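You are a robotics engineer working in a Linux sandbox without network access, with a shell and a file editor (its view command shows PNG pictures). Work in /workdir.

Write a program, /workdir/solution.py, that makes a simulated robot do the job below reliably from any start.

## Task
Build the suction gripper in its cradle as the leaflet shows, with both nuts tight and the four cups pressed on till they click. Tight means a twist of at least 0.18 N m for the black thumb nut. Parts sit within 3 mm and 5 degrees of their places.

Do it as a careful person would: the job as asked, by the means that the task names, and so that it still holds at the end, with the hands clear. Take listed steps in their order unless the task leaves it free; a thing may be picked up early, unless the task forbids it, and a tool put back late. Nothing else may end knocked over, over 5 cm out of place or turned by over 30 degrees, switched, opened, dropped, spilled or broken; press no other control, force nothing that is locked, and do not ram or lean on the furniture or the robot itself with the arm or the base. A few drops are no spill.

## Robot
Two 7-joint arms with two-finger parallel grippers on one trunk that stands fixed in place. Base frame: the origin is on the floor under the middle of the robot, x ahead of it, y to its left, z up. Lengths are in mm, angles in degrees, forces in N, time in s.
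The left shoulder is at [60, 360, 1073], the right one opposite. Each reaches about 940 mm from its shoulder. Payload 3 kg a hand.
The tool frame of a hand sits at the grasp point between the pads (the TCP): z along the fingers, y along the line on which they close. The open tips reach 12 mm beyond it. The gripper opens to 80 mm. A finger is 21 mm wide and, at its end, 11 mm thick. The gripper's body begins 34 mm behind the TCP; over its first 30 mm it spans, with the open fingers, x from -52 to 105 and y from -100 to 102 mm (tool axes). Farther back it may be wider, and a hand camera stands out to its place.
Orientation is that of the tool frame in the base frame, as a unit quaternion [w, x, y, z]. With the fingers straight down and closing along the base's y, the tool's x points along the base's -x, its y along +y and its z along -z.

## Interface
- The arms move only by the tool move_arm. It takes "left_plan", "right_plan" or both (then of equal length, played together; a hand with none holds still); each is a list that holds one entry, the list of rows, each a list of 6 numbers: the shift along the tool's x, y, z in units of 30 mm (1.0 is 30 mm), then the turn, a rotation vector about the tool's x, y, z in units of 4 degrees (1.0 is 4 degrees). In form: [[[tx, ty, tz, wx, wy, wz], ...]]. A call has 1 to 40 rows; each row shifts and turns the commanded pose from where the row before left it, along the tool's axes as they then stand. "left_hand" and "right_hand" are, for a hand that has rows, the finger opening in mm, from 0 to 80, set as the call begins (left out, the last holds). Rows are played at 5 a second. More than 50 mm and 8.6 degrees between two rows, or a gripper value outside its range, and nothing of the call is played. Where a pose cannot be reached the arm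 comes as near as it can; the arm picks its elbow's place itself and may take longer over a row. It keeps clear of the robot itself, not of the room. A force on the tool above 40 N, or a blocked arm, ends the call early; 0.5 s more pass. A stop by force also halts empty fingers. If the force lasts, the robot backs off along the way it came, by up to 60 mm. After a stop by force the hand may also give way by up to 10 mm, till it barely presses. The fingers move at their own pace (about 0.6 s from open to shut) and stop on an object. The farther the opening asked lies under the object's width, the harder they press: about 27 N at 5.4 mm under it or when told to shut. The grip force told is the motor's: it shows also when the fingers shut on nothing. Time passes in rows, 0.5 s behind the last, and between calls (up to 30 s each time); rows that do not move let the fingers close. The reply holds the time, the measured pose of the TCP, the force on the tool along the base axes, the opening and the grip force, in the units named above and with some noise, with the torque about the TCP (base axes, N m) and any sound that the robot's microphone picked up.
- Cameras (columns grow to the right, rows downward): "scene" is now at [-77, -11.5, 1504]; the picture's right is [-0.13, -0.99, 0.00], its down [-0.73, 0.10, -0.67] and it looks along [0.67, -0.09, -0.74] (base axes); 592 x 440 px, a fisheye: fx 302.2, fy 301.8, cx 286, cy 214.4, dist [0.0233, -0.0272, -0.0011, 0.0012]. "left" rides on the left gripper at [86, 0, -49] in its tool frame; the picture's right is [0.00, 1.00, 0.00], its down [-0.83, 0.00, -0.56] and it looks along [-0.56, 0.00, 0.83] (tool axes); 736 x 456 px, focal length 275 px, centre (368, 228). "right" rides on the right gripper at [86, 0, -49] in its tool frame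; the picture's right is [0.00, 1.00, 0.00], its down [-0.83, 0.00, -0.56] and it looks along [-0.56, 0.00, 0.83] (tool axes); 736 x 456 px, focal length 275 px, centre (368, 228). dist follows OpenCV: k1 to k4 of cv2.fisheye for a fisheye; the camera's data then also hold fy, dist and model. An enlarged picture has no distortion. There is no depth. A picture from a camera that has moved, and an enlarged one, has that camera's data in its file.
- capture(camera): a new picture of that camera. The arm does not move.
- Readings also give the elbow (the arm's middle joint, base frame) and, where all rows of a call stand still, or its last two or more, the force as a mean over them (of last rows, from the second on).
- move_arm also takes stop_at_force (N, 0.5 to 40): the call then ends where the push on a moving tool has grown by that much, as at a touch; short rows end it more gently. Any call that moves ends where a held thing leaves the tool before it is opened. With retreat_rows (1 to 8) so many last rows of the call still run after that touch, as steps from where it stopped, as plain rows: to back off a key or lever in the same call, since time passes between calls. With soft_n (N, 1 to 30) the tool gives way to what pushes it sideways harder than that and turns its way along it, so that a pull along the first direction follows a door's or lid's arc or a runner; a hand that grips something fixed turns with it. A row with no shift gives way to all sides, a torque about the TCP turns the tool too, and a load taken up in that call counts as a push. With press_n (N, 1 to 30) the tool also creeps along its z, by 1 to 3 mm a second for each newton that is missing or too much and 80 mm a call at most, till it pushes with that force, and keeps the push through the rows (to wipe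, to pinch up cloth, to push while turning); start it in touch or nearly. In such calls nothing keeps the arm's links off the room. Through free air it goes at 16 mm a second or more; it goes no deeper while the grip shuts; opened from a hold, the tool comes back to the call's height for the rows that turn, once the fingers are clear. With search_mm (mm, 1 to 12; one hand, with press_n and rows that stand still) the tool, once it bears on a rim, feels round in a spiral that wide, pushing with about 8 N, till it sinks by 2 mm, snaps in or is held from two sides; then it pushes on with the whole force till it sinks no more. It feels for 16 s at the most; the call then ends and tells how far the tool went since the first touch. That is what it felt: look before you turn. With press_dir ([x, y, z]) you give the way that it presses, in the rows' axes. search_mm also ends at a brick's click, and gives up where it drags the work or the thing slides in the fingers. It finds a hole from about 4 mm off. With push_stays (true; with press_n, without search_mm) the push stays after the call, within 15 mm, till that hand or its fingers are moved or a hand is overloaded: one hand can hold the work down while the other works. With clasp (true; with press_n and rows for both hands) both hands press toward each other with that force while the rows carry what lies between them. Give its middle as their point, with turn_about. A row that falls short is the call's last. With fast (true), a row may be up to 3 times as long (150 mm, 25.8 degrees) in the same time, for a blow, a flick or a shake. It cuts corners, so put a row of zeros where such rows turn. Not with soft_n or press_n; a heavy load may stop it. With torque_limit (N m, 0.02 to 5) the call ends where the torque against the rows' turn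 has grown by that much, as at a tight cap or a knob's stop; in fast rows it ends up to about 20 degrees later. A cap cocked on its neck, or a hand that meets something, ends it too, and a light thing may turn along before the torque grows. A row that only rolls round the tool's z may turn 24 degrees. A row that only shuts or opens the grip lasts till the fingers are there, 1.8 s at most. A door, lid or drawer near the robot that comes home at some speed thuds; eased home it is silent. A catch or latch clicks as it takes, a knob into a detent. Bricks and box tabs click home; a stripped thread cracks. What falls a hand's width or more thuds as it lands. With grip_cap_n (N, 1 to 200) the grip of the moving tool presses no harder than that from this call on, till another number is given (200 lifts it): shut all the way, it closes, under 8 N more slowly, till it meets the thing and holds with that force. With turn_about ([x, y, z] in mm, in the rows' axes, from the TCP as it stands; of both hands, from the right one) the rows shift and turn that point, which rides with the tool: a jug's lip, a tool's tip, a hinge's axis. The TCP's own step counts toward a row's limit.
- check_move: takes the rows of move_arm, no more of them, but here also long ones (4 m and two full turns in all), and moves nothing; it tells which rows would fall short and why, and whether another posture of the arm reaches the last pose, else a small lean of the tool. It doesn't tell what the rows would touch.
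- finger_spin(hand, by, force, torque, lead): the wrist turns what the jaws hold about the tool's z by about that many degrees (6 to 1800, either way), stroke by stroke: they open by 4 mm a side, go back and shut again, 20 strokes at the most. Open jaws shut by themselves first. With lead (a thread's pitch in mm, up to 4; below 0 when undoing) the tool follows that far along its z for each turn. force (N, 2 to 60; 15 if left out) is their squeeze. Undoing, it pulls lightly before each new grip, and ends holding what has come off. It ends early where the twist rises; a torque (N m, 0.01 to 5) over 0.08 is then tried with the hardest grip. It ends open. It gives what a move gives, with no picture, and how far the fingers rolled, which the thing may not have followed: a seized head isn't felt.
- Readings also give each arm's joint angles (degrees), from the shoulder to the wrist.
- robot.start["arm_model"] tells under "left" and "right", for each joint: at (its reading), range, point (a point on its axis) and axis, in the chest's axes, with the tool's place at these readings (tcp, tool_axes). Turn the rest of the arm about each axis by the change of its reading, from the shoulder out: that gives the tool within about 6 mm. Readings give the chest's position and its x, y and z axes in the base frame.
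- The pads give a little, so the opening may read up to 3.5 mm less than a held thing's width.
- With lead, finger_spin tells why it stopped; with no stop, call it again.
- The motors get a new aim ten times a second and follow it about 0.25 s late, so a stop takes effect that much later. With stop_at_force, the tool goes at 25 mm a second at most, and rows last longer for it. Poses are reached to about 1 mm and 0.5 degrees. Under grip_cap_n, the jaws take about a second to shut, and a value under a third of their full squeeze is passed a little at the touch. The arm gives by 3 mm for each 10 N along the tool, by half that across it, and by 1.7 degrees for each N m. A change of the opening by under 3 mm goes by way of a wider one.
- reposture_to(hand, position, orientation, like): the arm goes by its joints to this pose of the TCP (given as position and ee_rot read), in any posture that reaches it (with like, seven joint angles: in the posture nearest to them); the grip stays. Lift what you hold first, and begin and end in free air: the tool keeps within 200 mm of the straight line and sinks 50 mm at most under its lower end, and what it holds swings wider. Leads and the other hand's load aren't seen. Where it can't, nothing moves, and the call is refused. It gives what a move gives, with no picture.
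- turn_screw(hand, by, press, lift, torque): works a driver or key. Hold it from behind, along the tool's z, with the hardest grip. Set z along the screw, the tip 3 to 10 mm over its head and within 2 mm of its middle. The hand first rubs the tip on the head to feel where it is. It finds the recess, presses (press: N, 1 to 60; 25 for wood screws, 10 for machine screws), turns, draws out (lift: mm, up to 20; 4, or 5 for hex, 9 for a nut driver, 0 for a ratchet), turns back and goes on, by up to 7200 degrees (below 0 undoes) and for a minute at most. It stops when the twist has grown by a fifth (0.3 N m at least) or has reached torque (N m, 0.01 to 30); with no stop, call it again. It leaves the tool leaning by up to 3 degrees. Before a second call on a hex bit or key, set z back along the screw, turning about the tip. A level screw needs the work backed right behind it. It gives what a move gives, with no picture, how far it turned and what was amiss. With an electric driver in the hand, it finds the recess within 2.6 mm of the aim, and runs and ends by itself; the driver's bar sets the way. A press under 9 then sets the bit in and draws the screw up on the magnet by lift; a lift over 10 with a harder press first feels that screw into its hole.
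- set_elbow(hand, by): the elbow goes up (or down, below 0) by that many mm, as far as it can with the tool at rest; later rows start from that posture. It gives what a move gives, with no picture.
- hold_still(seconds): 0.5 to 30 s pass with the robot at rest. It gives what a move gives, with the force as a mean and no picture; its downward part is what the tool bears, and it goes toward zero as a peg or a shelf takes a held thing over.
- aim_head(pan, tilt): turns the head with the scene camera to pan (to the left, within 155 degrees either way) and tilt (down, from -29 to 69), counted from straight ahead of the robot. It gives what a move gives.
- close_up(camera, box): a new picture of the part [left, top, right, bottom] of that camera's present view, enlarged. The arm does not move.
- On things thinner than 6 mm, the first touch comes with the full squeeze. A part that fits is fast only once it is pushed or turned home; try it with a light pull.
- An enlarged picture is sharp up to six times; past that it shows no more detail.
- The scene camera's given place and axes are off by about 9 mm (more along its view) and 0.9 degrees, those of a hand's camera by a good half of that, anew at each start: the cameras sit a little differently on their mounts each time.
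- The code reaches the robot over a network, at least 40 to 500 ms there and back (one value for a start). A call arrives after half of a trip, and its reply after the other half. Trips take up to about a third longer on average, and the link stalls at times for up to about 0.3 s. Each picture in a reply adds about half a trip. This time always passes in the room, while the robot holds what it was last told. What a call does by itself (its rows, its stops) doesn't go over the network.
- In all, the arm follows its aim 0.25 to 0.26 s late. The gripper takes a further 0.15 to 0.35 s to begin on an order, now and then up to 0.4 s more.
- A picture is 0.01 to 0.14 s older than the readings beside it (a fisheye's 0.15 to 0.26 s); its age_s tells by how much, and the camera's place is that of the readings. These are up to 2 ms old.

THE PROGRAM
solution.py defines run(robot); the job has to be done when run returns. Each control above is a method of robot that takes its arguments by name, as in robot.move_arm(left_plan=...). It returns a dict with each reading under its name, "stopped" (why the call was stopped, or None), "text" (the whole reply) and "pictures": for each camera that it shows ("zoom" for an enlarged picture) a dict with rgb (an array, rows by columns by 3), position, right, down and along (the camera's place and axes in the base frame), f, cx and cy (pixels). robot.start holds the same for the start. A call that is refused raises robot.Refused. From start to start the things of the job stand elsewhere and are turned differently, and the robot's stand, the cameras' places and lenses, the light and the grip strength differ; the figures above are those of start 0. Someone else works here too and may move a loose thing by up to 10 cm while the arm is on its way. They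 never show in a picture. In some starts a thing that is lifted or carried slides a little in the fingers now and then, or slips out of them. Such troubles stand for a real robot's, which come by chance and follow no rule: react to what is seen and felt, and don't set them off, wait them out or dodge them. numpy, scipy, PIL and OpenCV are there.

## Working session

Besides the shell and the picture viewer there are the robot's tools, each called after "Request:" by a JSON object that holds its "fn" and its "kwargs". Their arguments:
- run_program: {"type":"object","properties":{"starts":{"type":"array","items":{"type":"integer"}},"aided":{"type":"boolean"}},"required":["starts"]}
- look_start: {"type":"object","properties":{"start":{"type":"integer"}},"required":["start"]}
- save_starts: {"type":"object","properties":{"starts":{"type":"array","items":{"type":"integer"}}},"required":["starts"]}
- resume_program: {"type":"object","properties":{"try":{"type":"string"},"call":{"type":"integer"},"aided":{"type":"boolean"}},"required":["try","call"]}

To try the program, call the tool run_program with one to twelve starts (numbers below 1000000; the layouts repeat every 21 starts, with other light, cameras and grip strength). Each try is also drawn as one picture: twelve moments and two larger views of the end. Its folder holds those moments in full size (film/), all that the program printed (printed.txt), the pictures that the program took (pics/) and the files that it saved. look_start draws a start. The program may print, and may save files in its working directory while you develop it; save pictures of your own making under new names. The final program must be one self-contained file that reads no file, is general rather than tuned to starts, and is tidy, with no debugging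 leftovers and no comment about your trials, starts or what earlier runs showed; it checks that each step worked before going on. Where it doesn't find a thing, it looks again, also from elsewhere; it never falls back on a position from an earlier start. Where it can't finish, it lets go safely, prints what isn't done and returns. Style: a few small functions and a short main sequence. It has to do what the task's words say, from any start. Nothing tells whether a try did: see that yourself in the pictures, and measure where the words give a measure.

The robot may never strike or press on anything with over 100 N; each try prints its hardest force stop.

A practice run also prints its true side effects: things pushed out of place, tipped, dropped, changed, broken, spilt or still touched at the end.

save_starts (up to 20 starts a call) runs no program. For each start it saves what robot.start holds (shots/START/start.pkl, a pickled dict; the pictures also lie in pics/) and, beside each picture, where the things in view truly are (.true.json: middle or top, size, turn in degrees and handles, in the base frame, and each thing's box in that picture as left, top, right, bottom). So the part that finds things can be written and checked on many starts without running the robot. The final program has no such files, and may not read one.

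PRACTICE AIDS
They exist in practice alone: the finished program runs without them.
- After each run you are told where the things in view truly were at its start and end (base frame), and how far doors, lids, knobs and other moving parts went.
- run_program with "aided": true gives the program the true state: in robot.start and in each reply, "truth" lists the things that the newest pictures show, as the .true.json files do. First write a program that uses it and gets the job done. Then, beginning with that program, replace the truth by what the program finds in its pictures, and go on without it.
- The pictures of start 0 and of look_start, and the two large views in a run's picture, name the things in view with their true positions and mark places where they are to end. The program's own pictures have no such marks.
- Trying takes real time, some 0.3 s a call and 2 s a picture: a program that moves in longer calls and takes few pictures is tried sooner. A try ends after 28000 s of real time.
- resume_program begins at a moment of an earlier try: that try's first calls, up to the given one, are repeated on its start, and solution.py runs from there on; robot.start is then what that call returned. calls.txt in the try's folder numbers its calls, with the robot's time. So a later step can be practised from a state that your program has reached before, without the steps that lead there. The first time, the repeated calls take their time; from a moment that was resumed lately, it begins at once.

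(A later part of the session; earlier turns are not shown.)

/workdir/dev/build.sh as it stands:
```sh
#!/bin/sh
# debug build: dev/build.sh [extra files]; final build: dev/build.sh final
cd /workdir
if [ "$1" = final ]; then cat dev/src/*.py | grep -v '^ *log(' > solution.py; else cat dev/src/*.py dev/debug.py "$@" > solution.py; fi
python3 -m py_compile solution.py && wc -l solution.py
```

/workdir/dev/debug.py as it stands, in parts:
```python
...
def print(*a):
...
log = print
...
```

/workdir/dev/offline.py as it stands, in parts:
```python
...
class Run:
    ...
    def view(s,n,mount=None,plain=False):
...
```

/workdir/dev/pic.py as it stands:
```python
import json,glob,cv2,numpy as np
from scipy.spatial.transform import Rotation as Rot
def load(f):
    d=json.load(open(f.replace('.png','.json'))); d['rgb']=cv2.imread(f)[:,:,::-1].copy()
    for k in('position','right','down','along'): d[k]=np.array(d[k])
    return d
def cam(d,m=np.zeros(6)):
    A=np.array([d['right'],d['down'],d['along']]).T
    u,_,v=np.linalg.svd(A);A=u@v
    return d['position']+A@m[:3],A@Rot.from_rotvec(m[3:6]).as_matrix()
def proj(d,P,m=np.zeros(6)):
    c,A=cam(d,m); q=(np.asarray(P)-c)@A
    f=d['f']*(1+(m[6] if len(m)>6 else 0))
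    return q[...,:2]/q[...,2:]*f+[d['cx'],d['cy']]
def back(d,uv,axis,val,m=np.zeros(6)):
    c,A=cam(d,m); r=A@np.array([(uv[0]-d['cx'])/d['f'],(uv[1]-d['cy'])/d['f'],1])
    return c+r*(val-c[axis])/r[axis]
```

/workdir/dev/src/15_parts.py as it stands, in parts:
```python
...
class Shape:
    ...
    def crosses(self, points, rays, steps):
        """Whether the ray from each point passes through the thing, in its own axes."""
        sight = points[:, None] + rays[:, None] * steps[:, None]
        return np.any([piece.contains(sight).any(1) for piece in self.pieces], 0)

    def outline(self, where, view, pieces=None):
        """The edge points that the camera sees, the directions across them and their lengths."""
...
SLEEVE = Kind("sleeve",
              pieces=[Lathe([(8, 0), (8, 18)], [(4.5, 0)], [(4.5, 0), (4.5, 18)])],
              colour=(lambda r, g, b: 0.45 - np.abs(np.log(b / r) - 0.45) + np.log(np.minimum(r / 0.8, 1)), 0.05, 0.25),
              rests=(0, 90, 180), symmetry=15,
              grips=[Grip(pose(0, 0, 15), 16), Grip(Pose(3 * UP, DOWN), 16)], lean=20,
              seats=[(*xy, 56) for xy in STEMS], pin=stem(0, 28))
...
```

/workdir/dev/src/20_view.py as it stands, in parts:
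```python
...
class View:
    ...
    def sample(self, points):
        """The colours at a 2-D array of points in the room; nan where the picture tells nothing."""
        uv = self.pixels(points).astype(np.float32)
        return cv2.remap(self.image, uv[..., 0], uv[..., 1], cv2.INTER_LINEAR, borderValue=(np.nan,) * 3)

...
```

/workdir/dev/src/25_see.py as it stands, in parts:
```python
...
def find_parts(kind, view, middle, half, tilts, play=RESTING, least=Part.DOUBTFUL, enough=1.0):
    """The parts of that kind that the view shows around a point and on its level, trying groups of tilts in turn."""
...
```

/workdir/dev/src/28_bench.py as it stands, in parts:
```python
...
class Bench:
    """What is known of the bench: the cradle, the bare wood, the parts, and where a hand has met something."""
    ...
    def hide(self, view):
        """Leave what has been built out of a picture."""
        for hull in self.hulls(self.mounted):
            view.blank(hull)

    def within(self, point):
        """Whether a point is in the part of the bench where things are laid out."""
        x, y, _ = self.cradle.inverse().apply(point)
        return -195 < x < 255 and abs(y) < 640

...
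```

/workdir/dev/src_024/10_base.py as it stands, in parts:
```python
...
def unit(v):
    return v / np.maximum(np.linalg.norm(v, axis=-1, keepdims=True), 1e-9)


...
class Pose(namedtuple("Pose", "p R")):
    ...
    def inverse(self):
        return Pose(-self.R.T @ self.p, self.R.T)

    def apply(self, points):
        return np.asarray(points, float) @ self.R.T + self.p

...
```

```bash
cd /workdir && cat dev/src/50_look.py dev/src/60_steps.py
```

```text
# ---------------------------------------------------------------- looking

def get_bearings(hand):
    """Find the cradle and calibrate the hand's camera on it."""
    for x, y, offset in ((720, 60, 0), (760, -60, 25), (650, 200, -25)):
        rough = find_cradle(hand.look(np.array([x, y * hand.side, TABLE]), 600, 380))
        if rough:
            views = [hand.look(rough.p + 35 * UP, 230, distance, around + offset, lean)
                     for distance, around, lean in ((250, -60, 0), (280, 20, -15), (250, 110, 10), (260, 180, 25))]
            hand.mount, hand.cradle = calibrate(views, rough)
        if hand.cradle:
            hand.bench.cradle = hand.cradle
            return
    raise Failed("the cradle was not found")


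def scan(hand, target, around=0):
    """Look at a stretch of the bench and note the bare wood and the loose parts there."""
    bench = hand.bench
    target = np.r_[target[:2], TABLE]
    view = hand.look(target, 290, 280, around)
    bench.note_wood(view)
    bench.hide(view)
    found = [part for kind in filter(bench.missing, KINDS)
             for part in find_parts(kind, view, target, 110, (kind.rests[:1], kind.rests[1:]),
                                    least=0 if kind in VIVID else Part.DOUBTFUL, enough=0.6)]
    bench.loose = distinct(bench.loose + [part for part in found if bench.within(part.middle)])


def survey(hand, around=0):
    """Scan the hand's half of the bench."""
    for row, x in enumerate((-120, 20, 160)):
        for y in (90, 280, 470)[::(-1) ** row]:
            scan(hand, hand.cradle.apply((x, y * hand.side, 0)), around)


def close_view(hand, kind, middle, around):
    return hand.look(middle, 2 * kind.radius + 40, 200, around)


def in_depth(part, view):
    """The poses, nearer and farther, in which the part would look much the same in that view."""
    ray = part.middle - view.camera.p
    return [Pose(part.pose.p + ray * rise / ray[2], part.pose.R) for rise in (0, *np.arange(-10.5, 11, 1.4))]


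def settled(kind, where):
    """A measured pose, made to rest on the bench or on a plate where it nearly does."""
    if kind is SLEEVE and where.R[2, 2] < 0:
        where = where @ kind.over
    R = turn("z", bearing(where.R[:, 0])) if tilt(where.R[:, 2]) < 4 else where.R
    low = where.apply(kind.points)[:, 2].min()
    floor = TABLE if low < TABLE + 4 else TABLE + PLATE[2] if low < TABLE + 12 else low
    return kind.resting(R, *where.apply(kind.middle)[:2], floor)


def measure(hand, part, views, tilts, play):
    """How well the part fits the views at best, and in which pose; one that dips into the bench counts less."""
    kind, foot = part.kind, np.r_[part.middle[:2], max(part.points[:, 2].min(), TABLE)]
    fits = [best_fit(kind, in_depth(seen, view), views, play)
            for view in views for seen in find_parts(kind, view, foot, 10, tilts, play)]
    fits += [fit(kind, twin, views, play) for _, where in fits for twin in (where, where @ kind.over)]
    return max(((score - 0.2 * ramp(hand.bench.sunk(where.apply(kind.points)), 2.5, 5), where) for score, where in fits),
               key=lambda found: found[0], default=(0, None))


def locate(hand, part):
    """Measure a loose part from two or three sides; returns whether it is there, and else strikes it from the list."""
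    bench, kind = hand.bench, part.kind
    bench.forget(part)
    views = [close_view(hand, kind, part.middle, around) for around in (0, 150)]
    rests = [[rest] for rest in kind.rests]
    score, where = measure(hand, part, views, rests, RESTING)
    if score < 0.65:
        views.append(close_view(hand, kind, part.middle, 75))
        free = measure(hand, part, views, rests, RESTING)
        propped = measure(hand, part, views, (range(15, 90, 15), range(90, 180, 15)), PROPPED)
        score, where = propped if propped[0] > free[0] + 0.05 else free
    log("locate", kind.name, score, len(views), where and where.apply(kind.middle), where and tilt(where.R[:, 2]), truth(part.middle))
    if score > 0.45:
        bench.loose = distinct(bench.loose + [Part(kind, settled(kind, where), Part.MEASURED)])
    return score > 0.45


def check_unmoved(hand, part):
    """From above the part, make sure that it still stands where it was measured."""
    view = hand.picture(part.middle, 2 * part.kind.radius + 20)
    score, where = fit(part.kind, part.pose, [view], np.eye(6))
    log("unmoved", score, where.apply(part.kind.middle) - part.middle, truth(part.middle))
    if score < 0.35 or np.linalg.norm(where.apply(part.kind.middle) - part.middle) > 3:
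        hand.bench.forget(part)
        raise Failed(f"the {part.kind.name} has been moved")


def measure_load(hand):
    """See how the part lies between the pads, where it may have slid or swung."""
    kind, tool = hand.load.kind, hand.pose
    view = hand.picture((tool @ hand.load.held).apply(kind.middle), 2 * kind.radius + 25)
    guesses = [(tool @ Pose(np.zeros(3), turn("y", swung)) @ hand.load.held).raised(-drop)
               for drop in (0, *np.arange(-3, 12, 1.4)) for swung in (0, -4, 4, -8, 8, -13, 13)]
    score, where = best_fit(kind, guesses, [view], block_diag(tool.R * (0.7, 0.5, 1.5), tool.R * (1, 2, 0.5)))
    log("load", score, hand.load.held.way_to(tool.inverse() @ where), where.apply(kind.middle), truth(tool.p))
    if score < 0.48:
        hand.load = hand.load._replace(held=tool.inverse() @ (tool @ hand.load.held).raised(-10))
        raise Failed(f"the {kind.name} has slid too far in the fingers")
    hand.load = hand.load._replace(held=tool.inverse() @ where)


def on_pin(hand, kind, seat):
    """The part that sits at or above a seat, or None."""
    views = [close_view(hand, kind, seat.apply(kind.middle), around) for around in (150, 0)]
    guesses = [seat @ pose(x, y, z) for z in np.arange(0, kind.pin.height, 1.5)
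               for x, y in ((0, 0), (-1.5, 0), (1.5, 0), (0, -1.5), (0, 1.5))]
    score, where = best_fit(kind, guesses, views, np.diag([2, 2, 2, 1, 1, 2.0]))
    log("on_pin", kind.name, score, hand.cradle.inverse().apply(where.p), tilt(where.R[:, 2]), bearing(where.R[:, 0]), truth(where.apply(kind.middle)))
    return Part(kind, where, score) if score > 0.45 else None


def measure_seat(hand, kind, seat):
    """A seat's pose, from its pin: the beam has some play in the cradle, and so has a bar between its ribs."""
    seat, tip = hand.cradle @ pose(*seat), kind.pin.height * UP
    views = [close_view(hand, kind.pin, seat.apply(kind.pin.middle), around) for around in (0, 130)]
    guesses = [seat @ pose(x, y, 0) for x, y in product((0, -1.5, 1.5, -3, 3), repeat=2)]
    score, where = best_fit(kind.pin, guesses, views, np.diag([2, 2, 0.5, 0.1, 0.1, 0.1]))
    log("seat", score, seat.inverse().apply(where.apply(tip)) - tip)
    return Pose(np.r_[where.apply(tip)[:2], seat.p[2]], seat.R) if score > 0.4 else seat


# ---------------------------------------------------------------- handling

def grasp(hand, part, hold):
    """Come down around the part and shut the fingers on it."""
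    hand.travel(hold.tool.raised(50), opening=hold.opening)
    check_unmoved(hand, part)
    hand.move(hold.tool.raised(38), step=8)
    if hand.feel(hold.tool, 5, 5) and hand.pose.p[2] > hold.tool.p[2] + 3:
        log("bump", hand.pose.p - hold.tool.p, hand.reading("contact_force"), hand.reading("moment"))
        hand.bench.bumps.append(hold.tool)
        raise Failed(f"the hand met something beside the {part.kind.name}")
    short = hold.tool.inverse().apply(hand.pose.p) * (1, 0, 1)
    log("grasp", hold.tool.inverse().apply(hand.pose.p), hand.reply["stopped"])
    hand.load = hold._replace(held=Pose(hold.held.p - short, hold.held.R))
    hand.bench.forget(part)
    hand.play([STILL] * 2, opening=0, goal=hand.aim)
    log("shut", hand.reading("opening"), hand.reading("finger_force"), hand.reading("contact_force"))


def let_go(hand):
    """Open the fingers a little, if they press, and rise clear."""
    hand.load = None
    if hand.reading("finger_force") > 3:
        hand.play([STILL] * 2, opening=min(hand.reading("opening") + GAP, 80), goal=hand.aim)
    hand.move(hand.pose.raised(45), step=10)


def set_down(hand, spots):
    """Stand the held part on the first of these spots that will do."""
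    kind, ground = hand.load.kind, hand.bench.ground()
    for spot in spots:
        effort, target = onto_spot(hand, hand.load, spot, ground)
        if effort < np.inf:
            hand.travel((target @ hand.load.held.inverse()).raised(20))
            hand.feel((target @ hand.load.held.inverse()).raised(-3), 2, 3)
            log("set down", spot, (hand.pose @ hand.load.held).p - target.p, tilt(target.R[:, 2]), hand.reply["stopped"] and "stopped")
            let_go(hand)
            hand.bench.loose.append(Part(kind, kind.released(target)))
            return
    raise Failed(f"there is no place to put the {kind.name} down")


def press(hand, force, **options):
    """Push straight down, whichever way the tool leans."""
    hand.play([STILL] * 8, press_n=force, press_dir=(-hand.pose.R[2]).tolist(), **options)
    log("  press", force, options, hand.pose.p, hand.reading("contact_force"))


def peck(hand, tool):
    """Feel down toward the tool's pose from just above the pin; returns how far the tool stays from there."""
    hand.move(tool.raised(hand.load.kind.pin.height + 3), step=3)
    hand.feel(tool.raised(-2), 1.5, 4)
    log("  felt", hand.pose.p - tool.p, hand.reading("contact_force"), hand.reply["stopped"] and "stopped")
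    return hand.pose.p - tool.p


def thread_holds(hand):
    """Turn the nut a little on the tip of its stud and try it with a light pull."""
    hand.play([[0, 0, 0, 0, 0, 5.0]] * 2 + [STILL], press_n=2)
    started = hand.aim
    hand.move(started.raised(4), step=1.5)
    rise, pull = hand.pose.p[2] - started.p[2], -hand.reading("contact_force")[2]
    log("  pulled", rise, pull)
    hand.move(started, step=1.5)
    return rise < 0.8 + pull


def start_nut(hand, tool):
    """Set the nut on the tip of its stud, anew if the arm has strayed; returns whether its thread has caught."""
    if tilt(-tool.R[:, 2]) > 3 or np.linalg.norm(hand.load.held.p[:2]) > 2:
        return False
    return any(np.hypot(x, y) < 0.9 and gap < NUT.pin.height + 2 and thread_holds(hand)
               for x, y, gap in (peck(hand, tool) for _ in range(4)))


def slide_on(hand, tool):
    """Slide the held part down its pin, a little to the side where it bears on the tip; returns whether it went on.

    A bar is not pushed, for the loose beam would tip under it.
    """
    kind = hand.load.kind
    for aside, heading in [(0, 0)] * 2 + list(product((1.2, 2.4), (0, 180, 90, 270))):
        gap = peck(hand, Pose(tool.p + aside * turn("z", heading)[:, 0], tool.R))[2]
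        if gap > kind.pin.height + 2:
            return False
        if gap > 4 and kind is not BAR:
            hand.feel(hand.pose.raised(-gap - 2), 1.5, 10)
            log("  pushed", hand.pose.p - tool.p, hand.reading("contact_force"))
        if hand.pose.p[2] - tool.p[2] < kind.pin.height - 4:
            return True
    return False


def put_on(hand, seat):
    """Carry the held part to its seat and put it over the pin."""
    kind = hand.load.kind
    for _ in range(2):
        effort, target = onto_seat(hand, hand.load, seat, hand.bench.ground())
        if effort == np.inf:
            break
        hand.travel((target @ hand.load.held.inverse()).raised(kind.pin.height + 14))
        measure_load(hand)
        tool = target @ hand.load.held.inverse()
        hand.move(tool.raised(kind.pin.height + 8), step=3)
        if (start_nut if kind is NUT else slide_on)(hand, tool):
            return
    raise Failed(f"the {kind.name} did not go onto its pin")


def tighten(hand):
    """Run the nut in the fingers down its stud; returns whether it came tight."""
    hand.load = None
    for torque in (0.28, 0.28, 0.24, 0.22):
        stopped = hand.call(hand.robot.finger_spin, hand=hand.name, by=1200, force=15, torque=torque, lead=1.0)
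        log("spin", hand.reply["fingers rolled"], stopped, hand.pose.p)
        if stopped and "torque asked for" in stopped:
            return True
    return False


def fasten(hand):
    """Make the held part fast on its pin and let go; returns whether that was felt or heard."""
    kind, fast = hand.load.kind, True
    if kind is NUT:
        fast = tighten(hand)
    elif kind is CUP:
        for force in (12, 25):
            if force == 12 or not hand.clicked:
                press(hand, force)
        fast = hand.clicked
    let_go(hand)
    return fast


def recover(hand):
    """After a mishap: put down what is still held, or else get clear and see what lies around."""
    for _ in range(3):
        place = hand.pose.p
        try:
            if hand.load:
                return set_down(hand, bare_spots(hand, place, hand.bench.ground()))
            let_go(hand)
            for around in (0, 150) if hand.cradle else ():
                scan(hand, place, around)
            return
        except Failed as trouble:
            print(f"Trying again: {trouble}.")
    raise GaveUp(f"the {hand.name} hand can't get free")


def attempt(step, hands, *arguments):
    """Try a step and get over any mishap in it; returns what the step does, or None."""
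    try:
        return step(hands, *arguments)
    except Failed as trouble:
        print(f"Trying again: {trouble}.")
    for hand in hands:
        if hand.busy:
            recover(hand)
    return None


# ---------------------------------------------------------------- the job

def use(hand, hands):
    """Get the other arm out of the way."""
    for other in hands:
        if other is not hand:
            other.park()
    hand.clicked = False
    return hand


def get_ready(hands, hand):
    """Calibrate a hand's camera and survey its half of the bench; returns True."""
    get_bearings(use(hand, hands))
    survey(hand)
    return True


def take_stock(hands):
    """Measure the parts that were only glimpsed, and the likeliest doubtful ones as long as some are missing."""
    bench = hands[0].bench
    for _ in range(24):
        vague = [part for part in bench.loose
                 if part.score < Part.MEASURED and (part.score >= Part.SURE or bench.missing(part.kind))]
        if not vague:
            break
        part = max(vague, key=lambda part: (min(part.score, Part.SURE), -part.middle[1]))
        hand = use(min(hands, key=lambda hand: np.linalg.norm(hand.shoulder - part.middle)), hands)
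        if not locate(hand, part) and part.score >= Part.SURE:
            scan(hand, part.middle, 75)
    bench.loose = [part for part in bench.loose if part.score == Part.MEASURED]


def choose(hands, kind, seats):
    """The next thing to do for this kind of part; the bench is searched again if there is nothing."""
    bench = hands[0].bench
    for around in (None, 50, 150):
        if around:
            log("RESURVEY", [(part.kind.name[-3:], part.middle[:2].round().astype(int).tolist(), round(part.score, 2), round(part.tilt)) for part in bench.loose])
            bench.loose = [part for part in bench.loose if part.kind is not kind]
            for hand in hands:
                survey(use(hand, hands), around)
        take_stock(hands)
        plan = best_plan(hands, kind, seats)
        if plan:
            return plan
    raise GaveUp(f"no {kind.name} was found within reach")


def push_home(hand, part):
    """Take hold of a part that sits loose or high on its pin and make it fast."""
    hold = easiest(straight_holds(hand, part, hand.bench.ground(), touch=6))
    if not hold:
        raise Failed(f"the {part.kind.name} can't be taken on its pin")
    grasp(hand, part, hold)
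    if part.kind is not NUT:
        press(hand, 15, search_mm=2)
    return fasten(hand)


def mount(plan):
    """Bring the planned part to its seat and make it fast; returns it as it is seen there, or None."""
    hand, kind, fast = plan.hand, plan.part.kind, False
    seat = measure_seat(hand, kind, plan.seat)
    grasp(hand, plan.part, plan.hold)
    try:
        put_on(hand, seat)
        fast = fasten(hand)
    except Failed as trouble:
        print(f"Trying again: {trouble}.")
        recover(hand)
    for tries_left in (2, 1, 0):
        part = on_pin(hand, kind, seat)
        if not part or (fast or kind in (BAR, SLEEVE)) and part.pose.p[2] < seat.p[2] + 2:
            return part
        fast = tries_left and push_home(hand, part)
    raise GaveUp(f"a {kind.name} is on its pin but not fast")


def next_move(hands, kind, seats):
    """Mount a part of that kind on one of the free seats, or make ready for that by moving a part."""
    plan = choose(hands, kind, seats)
    hand, part = use(plan.hand, hands), plan.part
    log("PLAN", part.kind.name, hand.name, plan.seat or plan.spot[:2], "from %d,%d t%d e%d lean%d roll%d slack%d open%d" % (*part.middle[:2], part.tilt, plan.effort, tilt(-plan.hold.tool.R[:, 2]), hand.roll(*plan.hold.tool), hand.slack(*plan.hold.tool), plan.hold.opening))
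    if not plan.seat:
        grasp(hand, part, plan.hold)
        set_down(hand, [plan.spot])
    elif part := mount(plan):
        hand.bench.mounted.append(part)
        seats.remove(plan.seat)


def mount_all(hands, kind):
    """One step of the leaflet: all the parts of a kind."""
    seats = list(kind.seats)
    for _ in range(40):
        attempt(next_move, hands, kind, seats)
        if not seats:
            return
    raise GaveUp(f"a {kind.name} could not be mounted")


def withdraw(hand):
    """Put down what the hand still holds and take the arm away."""
    try:
        if hand.load:
            recover(hand)
        hand.park()
    except (Failed, GaveUp) as trouble:
        print(f"The {hand.name} arm is not clear: {trouble}.")


def run(robot):
    bench = Bench()
    hands = [Hand(robot, bench, name) for name in ("left", "right")]
    try:
        for hand in hands:
            if not any(attempt(get_ready, hands, hand) for _ in range(3)):
                raise GaveUp(f"the {hand.name} hand could not find its bearings")
        for kind in KINDS:
            mount_all(hands, kind)
        print("The suction gripper is built.")
    except GaveUp as trouble:
        print(f"Not finished: {trouble}.")
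    for hand in hands:
        withdraw(hand)
```

```bash
cd /workdir && cat dev/debug.py dev/recall.py dev/recall2.py dev/loctest.py; ls runs | tail -30; df -h /workdir | tail -1
```

```text
np.set_printoptions(precision=2, suppress=True, linewidth=250)
import time as _t
_t0, _c0 = _t.time(), _t.process_time()
_state = dict(wait=0, clock=0, pics=0, calls=0, truth={})
_run, _print = run, print


def print(*a):
    def f(x):
        if isinstance(x, (float, np.floating)): return "%.2f" % x
        if isinstance(x, tuple): return "(" + ",".join(map(f, x)) + ")"
        if isinstance(x, list): return "[" + " ".join(map(f, x)) + "]"
        return str(x)
    _lines.append("%4.0f c%d p%d [w%.0f r%.0f u%.0f] " % (_state["clock"], _state["calls"], _state["pics"], _t.time() - _t0, _state["wait"], _t.process_time() - _c0) + " ".join(map(f, a)))
    open("log.txt", "a").write(_lines[-1] + "\n")


_lines = []
LIMIT = 2700
log = print


def truth(p):
    t = _state.get("seen") or []
    x = min(t, key=lambda x: np.linalg.norm(np.array(x["centre"]) - p), default=None)
    return x and "T:%s %d,%d,%d t%d" % (x["name"][-3:], *x["centre"], x["tilt"])


class Spy:
    def __init__(self, robot):
        self._r, self.start, self.Refused = robot, robot.start, robot.Refused
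        self._views = []

    def __getattr__(self, name):
        def call(**k):
            t = _t.time()
            r = getattr(self._r, name)(**k)
            _state["wait"] += _t.time() - t
            open("times.txt", "a").write("%d %s %.1f %.1f\n" % (_state["calls"] + 1, name, r.get("clock", _state["clock"]) - _state["clock"], _t.time() - t))
            _state["calls"] += 1
            if _state["clock"] > LIMIT or sum("RESURVEY" in l for l in _lines) > 2: raise SystemError("debug cap")
            if r.get("truth"): _state["truth"] = r["truth"]
            if name == "close_up": _state["seen"] = r.get("truth")
            _state["clock"] = r.get("clock", _state["clock"])
            if name == "close_up": _state["pics"] += 1
            for l in r["text"].split("\n"):
                if l.startswith("heard") or "short" in l or "reach" in l: print("   !", l[:200])
            if r["stopped"] and "as much as was asked" not in r["stopped"] and name == "move_arm": print("   !", r["stopped"][:200])
            return r
        return call


_picture = Hand.picture
_meta = []


def _pic(self, target, span):
    import json
    v = _picture(self, target, span)
    held = self.load and [self.load.kind.name, self.load.held.p.tolist(), self.load.held.R.tolist()]
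    open("views.jsonl", "a").write(json.dumps(dict(n=_state["pics"], hand=self.name, tcp=self.pose.p.tolist(), R=self.pose.R.tolist(), given=[v.given.p.tolist(), v.given.R.tolist()],
         mount=self.mount.tolist(), target=np.asarray(target).tolist(), opening=self.reading("opening"), held=held, truth=_state.get("seen"),
         wood=v.wood.tolist(), cradle=self.cradle and [self.cradle.p.tolist(), self.cradle.R.tolist()])) + "\n")
    return v


Hand.picture = _pic


def run(robot):
    import traceback
    try:
        _run(Spy(robot))
    except Exception:
        print(traceback.format_exc())
        _print(traceback.format_exc()[-200:])
    _print("\n".join(l[:140] for l in _lines if any(k in l for k in ("finished", "built")))[-300:])
# per-view recall in the first survey: dev/recall.py kind half(0/1)
exec(open('/workdir/dev/offline.py').read())
import os
kind=KN[sys.argv[1]]; out=[]
names=sorted(os.path.basename(d) for d in glob.glob('/workdir/runs/02[2-9]_*'))[int(sys.argv[2])::2]
for name in names:
    r=Run(name)
    for n in list(range(6,15))+list(range(20,29)):
        m=r.meta[n]; T=[t for t in m['truth'] or [] if t['name'].split()[-1]==sys.argv[1]]
        if not T: continue
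        near=[t for t in T if np.abs(np.subtract(t['centre'],m['target']))[:2].max()<115]
        if not near: continue
        v=r.view(n); b=Bench(); b.cradle=v.cradle; b.hide(v)
        found=list(find_parts(kind,v,v.target,110,(kind.rests[:1],kind.rests[1:]),least=0,enough=.6))
        for t in near:
            c=np.array(t['centre']); hidden=np.isnan(v.sample(c[None,None])).any()
            s=max([p.score for p in found if np.linalg.norm((p.middle-c)[:2])<12],default=-1)
            out.append((name,n,c.tolist(),t['tilt'],float(s),bool(hidden)))
pickle.dump(out,open(f'/tmp/recall_{sys.argv[1]}{sys.argv[2]}.pkl','wb'))
exec(open('/workdir/dev/offline.py').read())
R=sum((pickle.load(open(f'/tmp/recall_{sys.argv[1]}{i}.pkl','rb')) for i in (0,1)),[])
best={}
for name,n,c,t,s,h in R:
    k=(name,round(c[0]/8),round(c[1]/8)); 
    if k not in best or s>best[k][4]: best[k]=(name,n,c,t,s,h)
for lab,sel in (('table',lambda x:x[2][2]<753),('plate',lambda x:x[2][2]>=753)):
    S=np.array([x[4] for x in R if sel(x) and not x[5]]); B=np.array([x[4] for x in best.values() if sel(x)])
    print(lab,'views',len(S),np.histogram(S,[-2,0,.15,.25,.35,.5,1])[0],'best',len(B),np.histogram(B,[-2,0,.15,.25,.35,.5,1])[0], 'hidden',sum(x[5] for x in R if sel(x)))
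bad=sorted([x for x in R if not x[5] and x[4]<.3],key=lambda x:x[4])
print(len(bad)); ims=[]
for name,n,c,t,s,h in bad[::max(1,len(bad)//32)][:32]:
    v=Run(name).view(n); im=draw(v,[],np.array(c),70,170); cv2.putText(im,f'{name[9:]} {n} {s:.2f}',(2,12),0,.4,(255,0,255),1); ims.append(im)
sheet(ims,8)
# replay every locate of some runs offline: dev/loctest.py kindword RUN...
exec(open('/workdir/dev/offline.py').read())
import re
class Rob: pass
for r in sys.argv[2:]:
    R_=Run(r)
    for l in open(R_.d+'/log.txt'):
        m=re.search(r' p(\d+) .*locate (cup bar|thumb nut|sleeve|cup) ([\d.]+) (\d)',l)
        if not m or sys.argv[1] not in (m[2].split()[-1],'all'): continue
        n,k,c=int(m[1]),KIND[m[2]],int(m[4]); views=[R_.view(i) for i in range(n-c+1,n+1)]; v=views[0]
        part=Part(k,k.resting(np.eye(3),*v.target[:2],TABLE)); t0=time.time()
        h=Rob(); h.wood=v.wood; h.bench=Bench(); h.bench.cradle=v.cradle; res=[measure(h,part,views,[[x]],RESTING) for x in k.rests]
        print(r[4:],n,m[3],'|',' '.join('%.2f@%.0f'%(s,w.apply(k.points)[:,2].min()-TABLE) if w else '-' for s,w in res),'|',l[l.find('T:'):].strip(),'%.1fs'%(time.time()-t0),flush=True)
023_start60
023_start61
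023_start62
023_start63
023_start64
023_start65
023_start66
023_start67
024_start68
024_start69
024_start70
024_start71
024_start72
024_start73
024_start74
024_start75
024_start76
024_start77
024_start78
024_start79
025_start80
025_start81
025_start82
025_start83
025_start84
025_start85
025_start86
025_start87
025_start88
025_start89
/dev/vda        252G  4.9G   77G   7% /
```

```bash
cd /workdir && cat dev/offline.py && export OMP_NUM_THREADS=1 && python3 dev/recall2.py sleeve
```

```text
import sys,glob,json,time; sys.path.insert(0,'/workdir/dev')
import pic
exec(''.join(open(f).read() for f in sorted(glob.glob('/workdir/dev/src/*.py'))))
np.set_printoptions(precision=2,suppress=True,linewidth=170)
def draw(view,items,at=None,span=None,size=240):
    im=np.nan_to_num(view.image).astype(np.uint8)[:,:,::-1].copy()
    sc=1; o=np.zeros(2)
    if at is not None:
        h=span/2*view.f/np.linalg.norm(at-view.camera.p); c=view.pixels(at); sc=size/2/h; o=c-h
        im=cv2.warpAffine(im,np.array([[sc,0,-o[0]*sc],[0,sc,-o[1]*sc]]),(size,size))
    for kind,where,txt in items:
        P,_,_=kind.outline(where,view); uv=(view.pixels(P)-o)*sc
        for u in uv: cv2.circle(im,(int(u[0]*8),int(u[1]*8)),5,(0,255,0),-1,shift=3)
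        cv2.putText(im,txt,(2,12) if at is not None else tuple(uv.mean(0).astype(int)),0,.4,(255,0,255),1)
    return im
def sheet(ims,cols,f='/tmp/a.png'):
    ims=list(ims); ims+= [np.zeros_like(ims[0])]*(-len(ims)%cols)
    cv2.imwrite(f,np.vstack([np.hstack(ims[i:i+cols]) for i in range(0,len(ims),cols)]))
import pickle
KN={'bar':BAR,'nut':NUT,'sleeve':SLEEVE,'cup':CUP}
KIND={k.name:k for k in KINDS}
def P2(x): return x and Pose(*map(np.array,x))
class Run:
    def __init__(s,name):
        s.d='/workdir/runs/'+name
        s.meta={m['n']:m for m in map(json.loads,open(s.d+'/views.jsonl'))}
        s.files=sorted(glob.glob(s.d+'/pics/*zoom.png'),key=lambda f:int(f.split('/')[-1].split('_')[0]))
    def view(s,n,mount=None,plain=False):
        m=s.meta[n]; v=View(pic.load(s.files[n-1]),P2(m['given']),np.array(m['mount']) if mount is None else mount)
        v.tcp=Pose(np.array(m['tcp']),np.array(m['R'])); v.m=m; v.cradle=P2(m['cradle']); v.wood=m['wood'] and np.array(m['wood']); v.target=np.array(m['target'])
        if int(s.d.split('/')[-1][:3])<26:
            w=wood_pixels(v)
            if w.size>v.image.size/4 or n in (1,15): v.wood=np.median(w,0); v.own=True
            elif not plain:
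                for k in sorted([k for k in s.meta if k<n and s.meta[k]['hand']==m['hand']],key=lambda k:(np.linalg.norm(np.subtract(s.meta[k]['target'],m['target'])),-k)):
                    u=s.view(k,plain=True)
                    if hasattr(u,'own'): v.wood=u.wood; break
        if m['held']: v.kind=KIND[m['held'][0]]; v.held=P2(m['held'][1:])
        else:
            for f in fingers(m['opening']-3)+fingers(m['opening']+3): v.blank(v.tcp.apply(f*(1.15,1,1)+UP))
        return v
table views 285 [  1   0   2   6  90 186] best 161 [  0   0   0   1  21 139] hidden 1
plate views 46 [ 0  0  0  2 14 30] best 23 [ 0  0  0  0  1 22] hidden 0
4
```

```bash
cd /workdir && cat > /tmp/so.py <<'E'
exec(open('/workdir/dev/offline.py').read())
import os
kind=SLEEVE; out=[]
names=sorted(os.path.basename(d) for d in glob.glob('/workdir/runs/02[2-9]_*'))[int(sys.argv[1])::2]
rec=[]
def so(kind, where, view):
    points, across, length = kind.outline(where, view, pieces=1)
    sides = points + across * np.array([1.3, -1.3])[:, None, None]
    rays = unit(view.camera.p - points) @ where.R
    inside = np.array([kind.crosses(where.inverse().apply(side), rays, np.arange(-30, 30.0)) for side in sides])
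    rec.append((view.sample(sides)/view.wood, inside, length))
    return 1.0
stands_out=so
for name in names:
    r=Run(name)
    for n in list(range(6,15))+list(range(20,29)):
        m=r.meta[n]; T=[t for t in m['truth'] or [] if t['name'].split()[-1]=='sleeve']
        v=r.view(n); b=Bench(); b.cradle=v.cradle; b.hide(v); rec.clear()
        found=list(find_parts(kind,v,v.target,110,(kind.rests[:1],kind.rests[1:]),least=0,enough=2))
        for p,rc in zip(found,rec):
            d=[(np.linalg.norm((p.middle-t['centre'])[:2]),t) for t in m['truth'] or []]
            d,t=min(d,key=lambda x:x[0],default=(99,None))
            out.append(dict(name=name,n=n,mid=p.middle,tilt=p.tilt,fit=p.score,rec=rc,d=d,t=t and (t['name'],t['centre'],t['tilt']),within=b.within(p.middle)))
pickle.dump(out,open(f'/tmp/so{sys.argv[1]}.pkl','wb'))
E
export OMP_NUM_THREADS=1; time (python3 /tmp/so.py 0 & python3 /tmp/so.py 1; wait)
```

```text
real	4m36.879s
user	9m2.128s
sys	0m0.702s
```

```bash
cd /workdir && cat > /tmp/so2.py <<'E'
import pickle,numpy as np
np.set_printoptions(precision=2,suppress=True,linewidth=170)
D=sum((pickle.load(open(f'/tmp/so{i}.pkl','rb')) for i in (0,1)),[])
D=[d for d in D if d['within']]
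ramp=lambda v,a,b:np.clip((v-a)/(b-a),0,1)
def ev(meas,low,high,gate,lab):
    G={}
    for d in D:
        col,inside,length=d['rec']
        like=(meas(*np.moveaxis(col+0.018,-1,0))-low)/(high-low)
        sign=inside[0]*1-inside[1]
        better=ramp(np.nan_to_num((like[0]-like[1])*sign),0,.2)*(np.where(inside[0],*like)>gate)
        s=d['fit']*np.average(better,weights=length*np.abs(sign)+1e-6)
        true=d['t'] and d['t'][0].endswith('sleeve') and d['d']<14
        if true: k=('T' if d['t'][1][2]<753 else 'P',d['name'],d['n'],tuple(np.round(d['t'][1])))
        elif d['t'] and d['d']<25: k=('O',d['name'],d['n'],tuple(np.round(d['t'][1])))
        else: k=('F',d['name'],d['n'],tuple(np.round(d['mid'][:2]/25)))
        G[k]=max(G.get(k,0),s)
    print(lab)
    for c in 'TPOF':
        S=[s for k,s in G.items() if k[0]==c]; print('  ',c,np.histogram(S,[0,.15,.25,.35,.5,.6,1])[0])
    return G
if __name__=='__main__':
  for knee in (.8,.7,.6,.5):
    for gate in (-.5,-1):
        ev(lambda r,g,b:0.45-np.abs(np.log(b/r)-.45)+np.log(np.minimum(r/knee,1)),.05,.25,gate,(knee,gate))
E
python3 /tmp/so2.py
```

```text
(0.8, -0.5)
   T [  7   3   6  94 115  76]
   P [ 0  0  2 14 18 12]
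   O [115   8   0   0   0   0]
   F [3187   79   51   15    0    0]
(0.8, -1)
   T [  7   3   4  92 101  94]
   P [ 0  0  0 12 11 23]
   O [115   8   0   0   0   0]
   F [3137  110   68   17    0    0]
(0.7, -0.5)
   T [  6   3   2  24  60 206]
   P [ 0  0  0  9 13 24]
   O [117   6   0   0   0   0]
   F [3041  181   94   16    0    0]
(0.7, -1)
   T [  6   3   2  22  58 210]
   P [ 0  0  0  8 10 28]
   O [117   6   0   0   0   0]
   F [3007  201  103   21    0    0]
(0.6, -0.5)
   T [  6   2   1  10  18 264]
   P [ 0  2  2  9  5 28]
   O [117   5   1   0   0   0]
   F [2958  234  113   27    0    0]
(0.6, -1)
   T [  6   1   2  10  18 264]
   P [ 0  2  2  9  5 28]
   O [117   3   3   0   0   0]
   F [2879  304  120   29    0    0]
(0.5, -0.5)
   T [  5   2   2   9   4 279]
   P [10  3  5  4  7 17]
   O [115   4   4   0   0   0]
   F [2867  310  125   30    0    0]
(0.5, -1)
   T [  5   2   2   9   4 279]
   P [10  3  5  4  6 18]
   O [115   4   4   0   0   0]
   F [2808  367  123   34    0    0]
```

```bash
cd /workdir && sed -i 's|np.minimum(r / 0.8, 1)|np.minimum(r / 0.7, 1)|' dev/src/15_parts.py && export OMP_NUM_THREADS=1; time (python3 dev/recall.py sleeve 0 & python3 dev/recall.py sleeve 1; wait); python3 dev/recall2.py sleeve; sed -i 's/h.wood=v.wood; //' dev/loctest.py; (python3 dev/loctest.py sleeve 024_start6{8,9} 024_start7{0,1,2,3} > /tmp/l0.txt & python3 dev/loctest.py sleeve 025_start8{0,1,2,3} > /tmp/l1.txt; wait); cat /tmp/l0.txt /tmp/l1.txt | cut -c1-110
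```

```text
table views 285 [  0   0   1   2  22 260] best 161 [  0   0   0   0   5 156] hidden 1
plate views 46 [ 2  1  0  0  6 37] best 23 [ 0  0  0  0  0 23] hidden 0
4
start68 42 0.86 | 0.86@-0 0.41@1 0.85@-0 | T:eve 612,-48,749 t0 2.9s
start68 44 0.82 | 0.82@-1 0.40@-0 0.82@-1 | T:eve 764,128,749 t0 3.8s
start68 46 0.76 | 0.75@-1 0.47@-1 0.76@-1 | T:eve 903,151,749 t0 3.0s
start68 50 0.85 | 0.84@-1 0.39@5 0.84@-1 | T:eve 847,343,749 t0 3.1s
start68 61 0.82 | 0.82@-1 0.37@7 0.82@-1 | T:eve 707,281,749 t0 3.1s
start68 106 0.78 | 0.78@-1 0.46@-1 0.79@-1 | T:eve 612,113,749 t0 3.9s
start69 42 0.89 | 0.88@7 0.50@8 0.89@8 | T:eve 678,146,757 t0 4.4s
start69 46 0.87 | 0.87@-0 0.46@0 0.87@-0 | T:eve 612,225,749 t0 2.3s
start69 50 0.87 | 0.85@-1 0.42@0 0.86@-1 | T:eve 762,406,749 t0 1.9s
start69 52 0.86 | 0.34@0 0.86@-1 0.35@0 | T:eve 847,167,747 t90 1.6s
start69 55 0.87 | 0.87@-1 0.41@0 0.87@-1 | T:eve 709,329,749 t0 3.2s
start69 58 0.93 | - 0.93@-1 - | T:eve 635,376,747 t90 1.1s
start69 61 0.90 | 0.89@-1 0.43@-2 0.90@-1 | T:eve 685,423,749 t0 3.3s
start69 110 0.88 | 0.88@-1 0.42@8 0.88@-1 | T:eve 675,349,749 t0 2.9s
start70 42 0.83 | 0.82@-1 0.41@-0 0.83@-1 | T:eve 563,-93,749 t0 2.9s
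start70 46 0.84 | 0.84@-0 0.40@1 0.84@-0 | T:eve 827,43,749 t0 2.3s
start70 48 0.84 | 0.84@-0 0.44@4 0.84@-0 | T:eve 875,71,749 t0 2.2s
start70 53 0.86 | 0.86@-0 0.47@-1 0.85@-0 | T:eve 827,235,749 t0 4.1s
start70 67 0.81 | - 0.81@-0 - | T:eve 900,163,747 t90 1.0s
start70 70 0.88 | - 0.88@-0 - | T:eve 779,352,747 t90 0.9s
start70 73 0.80 | 0.80@-0 0.37@1 0.79@-0 |  1.7s
start70 118 0.83 | 0.83@-1 0.40@1 0.83@-1 | T:eve 588,63,749 t0 3.8s
start71 42 0.89 | 0.89@-0 0.48@2 0.89@-0 | T:eve 615,44,749 t0 1.6s
start71 44 0.83 | 0.84@-1 0.39@1 0.83@-1 | T:eve 724,108,749 t0 1.9s
start71 48 0.85 | 0.85@-0 0.40@1 0.85@-1 | T:eve 571,173,749 t0 2.6s
start71 52 0.87 | 0.87@-0 0.38@3 0.87@-0 | T:eve 848,317,749 t0 2.8s
start72 42 0.84 | 0.83@-0 0.40@1 0.84@-0 | T:eve 567,102,749 t0 2.2s
start72 44 0.83 | 0.83@-1 0.41@0 0.83@-1 | T:eve 661,187,749 t0 3.0s
start72 46 0.88 | 0.88@-0 0.49@1 0.88@-0 | T:eve 814,200,749 t0 3.5s
start72 52 0.85 | 0.85@-1 0.41@0 0.85@-1 | T:eve 711,445,749 t0 2.1s
start73 43 0.85 | 0.85@-0 0.42@0 0.85@-0 | T:eve 595,131,749 t0 1.6s
start73 45 0.86 | 0.86@-0 0.47@1 0.86@-0 | T:eve 728,204,749 t0 2.9s
start73 49 0.87 | 0.87@-0 0.46@0 0.87@-0 | T:eve 925,287,749 t0 2.4s
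start73 51 0.81 | 0.81@-1 0.39@-0 0.81@-0 | T:eve 679,339,749 t0 2.6s
start73 59 0.84 | 0.84@-0 0.45@0 0.84@-0 | T:eve 733,473,749 t0 2.5s
start80 42 0.87 | 0.87@-1 0.46@0 0.87@-1 | T:eve 587,47,749 t0 3.6s
start80 46 0.88 | 0.87@7 0.39@5 0.87@7 | T:eve 820,344,757 t0 1.9s
start80 50 0.87 | 0.87@-1 0.43@7 0.87@-1 | T:eve 824,197,749 t0 2.8s
start80 52 0.86 | 0.86@-1 0.41@1 0.86@-1 | T:eve 946,421,749 t0 2.7s
start80 60 0.84 | 0.84@-1 - 0.84@-1 | T:eve 659,304,749 t0 2.4s
start80 63 0.84 | 0.84@-1 0.38@-1 0.84@-1 | T:eve 781,471,749 t0 2.8s
start80 132 0 | - 0.10@-5 - | T:eve 587,47,749 t0 0.7s
start80 135 0 | - - - | T:eve 587,47,749 t0 0.4s
start80 144 0.86 | 0.86@-1 0.48@1 0.86@-1 | T:eve 591,41,749 t0 3.0s
start80 182 0.82 | 0.28@-3 0.82@-1 - | T:eve 641,336,747 t90 1.3s
start80 185 0.86 | 0.86@-1 0.39@1 0.85@-1 | T:eve 636,304,749 t180 3.4s
start81 44 0.84 | 0.84@-1 0.43@-3 0.84@-1 | T:eve 621,158,749 t0 2.4s
start81 46 0.83 | 0.84@-0 0.43@3 0.83@-0 | T:eve 863,205,749 t0 3.2s
start81 48 0.85 | 0.85@-0 0.41@0 0.85@-0 | T:eve 595,211,749 t0 3.5s
start81 50 0.83 | 0.83@-1 0.47@-2 0.83@-1 | T:eve 754,234,749 t0 2.5s
start81 106 0.89 | 0.89@7 0.28@1 0.89@7 | T:eve 792,158,757 t0 2.8s
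start81 109 0.83 | 0.83@-1 0.33@0 0.83@-1 | T:eve 710,232,749 t0 1.5s
start81 118 0.81 | 0.81@-1 0.43@-3 0.81@-1 | T:eve 724,225,749 t0 1.5s
start81 139 0.87 | 0.87@-0 0.50@-1 0.86@-0 | T:eve 858,174,749 t0 2.7s
start81 142 0.81 | 0.81@-1 0.40@0 0.81@-1 | T:eve 708,232,749 t0 1.7s
start81 151 0.86 | 0.85@-1 0.41@-2 0.86@-1 | T:eve 650,86,749 t0 2.4s
start81 160 0.80 | 0.80@-0 0.37@2 0.80@-1 | T:eve 723,-88,749 t0 2.2s
start82 47 0.83 | 0.83@-1 0.38@1 0.83@-0 | T:eve 594,286,749 t0 1.6s
start82 49 0.82 | 0.82@-1 0.39@-0 0.82@-1 | T:eve 620,340,749 t0 3.1s
start82 51 0.82 | 0.82@-1 0.38@-0 0.82@-1 | T:eve 700,364,749 t0 2.2s
start82 53 0.82 | 0.82@-1 0.37@-0 0.82@-1 | T:eve 697,424,749 t0 1.5s
start82 173 0 | - - - | T:cup 568,58,756 t0 0.3s
start82 200 0.65 | - 0.65@-1 - | T:eve 538,-48,747 t90 1.0s
start83 40 0.83 | 0.83@-1 0.43@-0 0.83@-1 | T:eve 575,-157,749 t0 3.1s
start83 42 0.84 | 0.84@-1 0.40@-0 0.84@-1 | T:eve 570,-35,749 t0 3.0s
start83 46 0.84 | 0.83@-0 0.40@0 0.83@-0 | T:eve 811,116,749 t0 1.8s
start83 52 0.82 | 0.82@-1 0.38@1 0.83@-1 | T:eve 772,354,749 t0 2.8s
start83 114 0.87 | 0.87@-1 0.48@-2 0.87@-1 | T:eve 581,89,749 t0 3.2s
start83 123 0.84 | 0.84@-1 - 0.84@-1 | T:eve 671,-192,749 t0 3.1s
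real	1m38.899s
user	3m11.129s
sys	0m0.355s
```

```bash
cd /workdir && dev/build.sh final && awk 'length>120' solution.py | wc -l; awk 'length>120 {print NR": "length}' solution.py | tr '\n' ' '; python3 -m pyflakes solution.py 2>&1 | head; python3 - <<'E'
import ast,re,collections
src=open('/workdir/solution.py').read(); t=ast.parse(src)
names=collections.Counter(re.findall(r'[A-Za-z_]\w*',src))
for n in ast.walk(t):
    if isinstance(n,(ast.FunctionDef,ast.ClassDef)) and names[n.name]<2: print('unused',n.name)
    if isinstance(n,ast.Attribute) and isinstance(n.ctx,ast.Store) and names[n.attr]<2: print('attr',n.attr)
    if isinstance(n,ast.Name) and isinstance(n.ctx,ast.Store) and names[n.id]<2: print('name',n.id)
    if isinstance(n,ast.FunctionDef):
        body=ast.get_source_segment(src,n); c=collections.Counter(re.findall(r'[A-Za-z_]\w*',body))
        for a in n.args.args:
            if c[a.arg]<2 and a.arg!='self': print('arg',n.name,a.arg)
        for m in ast.walk(n):
            if isinstance(m,ast.Name) and isinstance(m.ctx,ast.Store) and c[m.id]<2 and m.id!='_': print('local',n.name,m.id)
        if n.end_lineno-n.lineno>20: print('long',n.name,n.end_lineno-n.lineno)
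print(sum(isinstance(n,ast.FunctionDef) for n in ast.walk(t)))
E
```

```text
1401 solution.py
17
418: 132 477: 132 496: 124 524: 129 578: 121 643: 124 706: 122 708: 121 710: 123 713: 130 774: 122 800: 128 874: 133 959: 122 961: 126 978: 124 1064: 121 
python3.13: No module named pyflakes
long fit 22
long search 22
unused run
unused __matmul__
arg edges eye
148
```

```bash
cd /workdir && cat dev/sub.py; awk 'length>120 && $0 !~ /^ *log\(/ {print FILENAME":"FNR": "$0}' dev/src/*.py
```

```text
def sub(f,a,b):
    s=open('/workdir/dev/src/'+f).read(); assert s.count(a)==1,(f,a,s.count(a)); open('/workdir/dev/src/'+f,'w').write(s.replace(a,b))
def between(f,a,z,b):
    s=open('/workdir/dev/src/'+f).read(); i=s.index(a); j=s.index(z,i) if z else len(s); open('/workdir/dev/src/'+f,'w').write(s[:i]+b+s[j:])
dev/src/25_see.py:87:     offsets = offsets[width + 1:-width - 1] + step * np.clip((after - before) / (4 * peak - 2 * (before + after) + 1e-6), -0.5, 0.5)
dev/src/25_see.py:146:         match = (field[spots[..., 0], spots[..., 1]] * np.exp(-2j * np.angle(across @ axes @ [1, 1j]))).real @ length / length.sum()
dev/src/25_see.py:165:     """Places on the level of a point where the picture has a patch of the kind's colour, with the headings worth trying."""
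dev/src/25_see.py:193:     score, where = max((fit(kind, guess, [view], play) for guess in search(kind, guesses, view, 12)), key=lambda found: found[0])
dev/src/28_bench.py:28:         return sum(part.kind is kind and part.score >= Part.SURE for part in self.loose + self.mounted) < len(kind.seats)
dev/src/30_hand.py:8:     ((-25, 25), 103, (-34, -34)), ((-34, -34), 103, (-38, -38)), ((-44, -44), 85, (-46, -46)), ((-48, -48), 85, (-53, -53)),
dev/src/30_hand.py:71:         outward, sideways = (np.degrees(np.arcsin(np.clip((z * way).sum(-1), -1, 1))) for way in (out, np.cross(UP, out)))
dev/src/30_hand.py:73:         able = (slack > 0) & (lean < 46) & (roll + np.abs(sideways) < 155) & (outward < np.maximum(5, 55 - 0.18 * slack))
dev/src/30_hand.py:75:         near, wide = ground.clearance(tools.pick(able).spread(np.vstack([np.vstack(fingers(opening)) - touch * UP, HULL])))
dev/src/30_hand.py:78:         bumps = sum(ramp(np.linalg.norm(bump.way_to(tools) * (3, 3, 0.3, 2, 2, 1), axis=-1), 70, 25) for bump in self.bench.bumps)
dev/src/30_hand.py:139:                 rows.append([*(row.p / 30).tolist(), *(Rotation.from_matrix(row.R).as_rotvec(degrees=True) / 4).tolist()])
dev/src/30_hand.py:165:         self.move(*map(way.raised(heights).pick, rows if self.load else (0, -1)), goal, step=10 if self.load else 35, **options)
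dev/src/40_plan.py:33:     extra = np.where((np.abs(inside) > 0.85 * PAD + 1e-6).any(1), np.inf, 3 * (short + high) + 15 * (grip is not part.kind.grips[0]))
dev/src/40_plan.py:118:         if not any(direct_plans([other for other in hands if other.slack(there.middle, DOWN) > 10], there, seats, later)):
dev/src/40_plan.py:120:         best = easiest(Plan(hold.effort + onto_spot(hand, hold, spot, now)[0], hand, part, hold, None, spot) for hold in ways)
dev/src/40_plan.py:137:     part.handy = part.handy or any(direct_plans(hands, part, part.kind.seats, hands[0].bench.ground(part, ahead=part.kind)))
dev/src/50_look.py:65:     return max(((score - 0.2 * ramp(hand.bench.sunk(where.apply(kind.points)), 2.5, 5), where) for score, where in fits),
```

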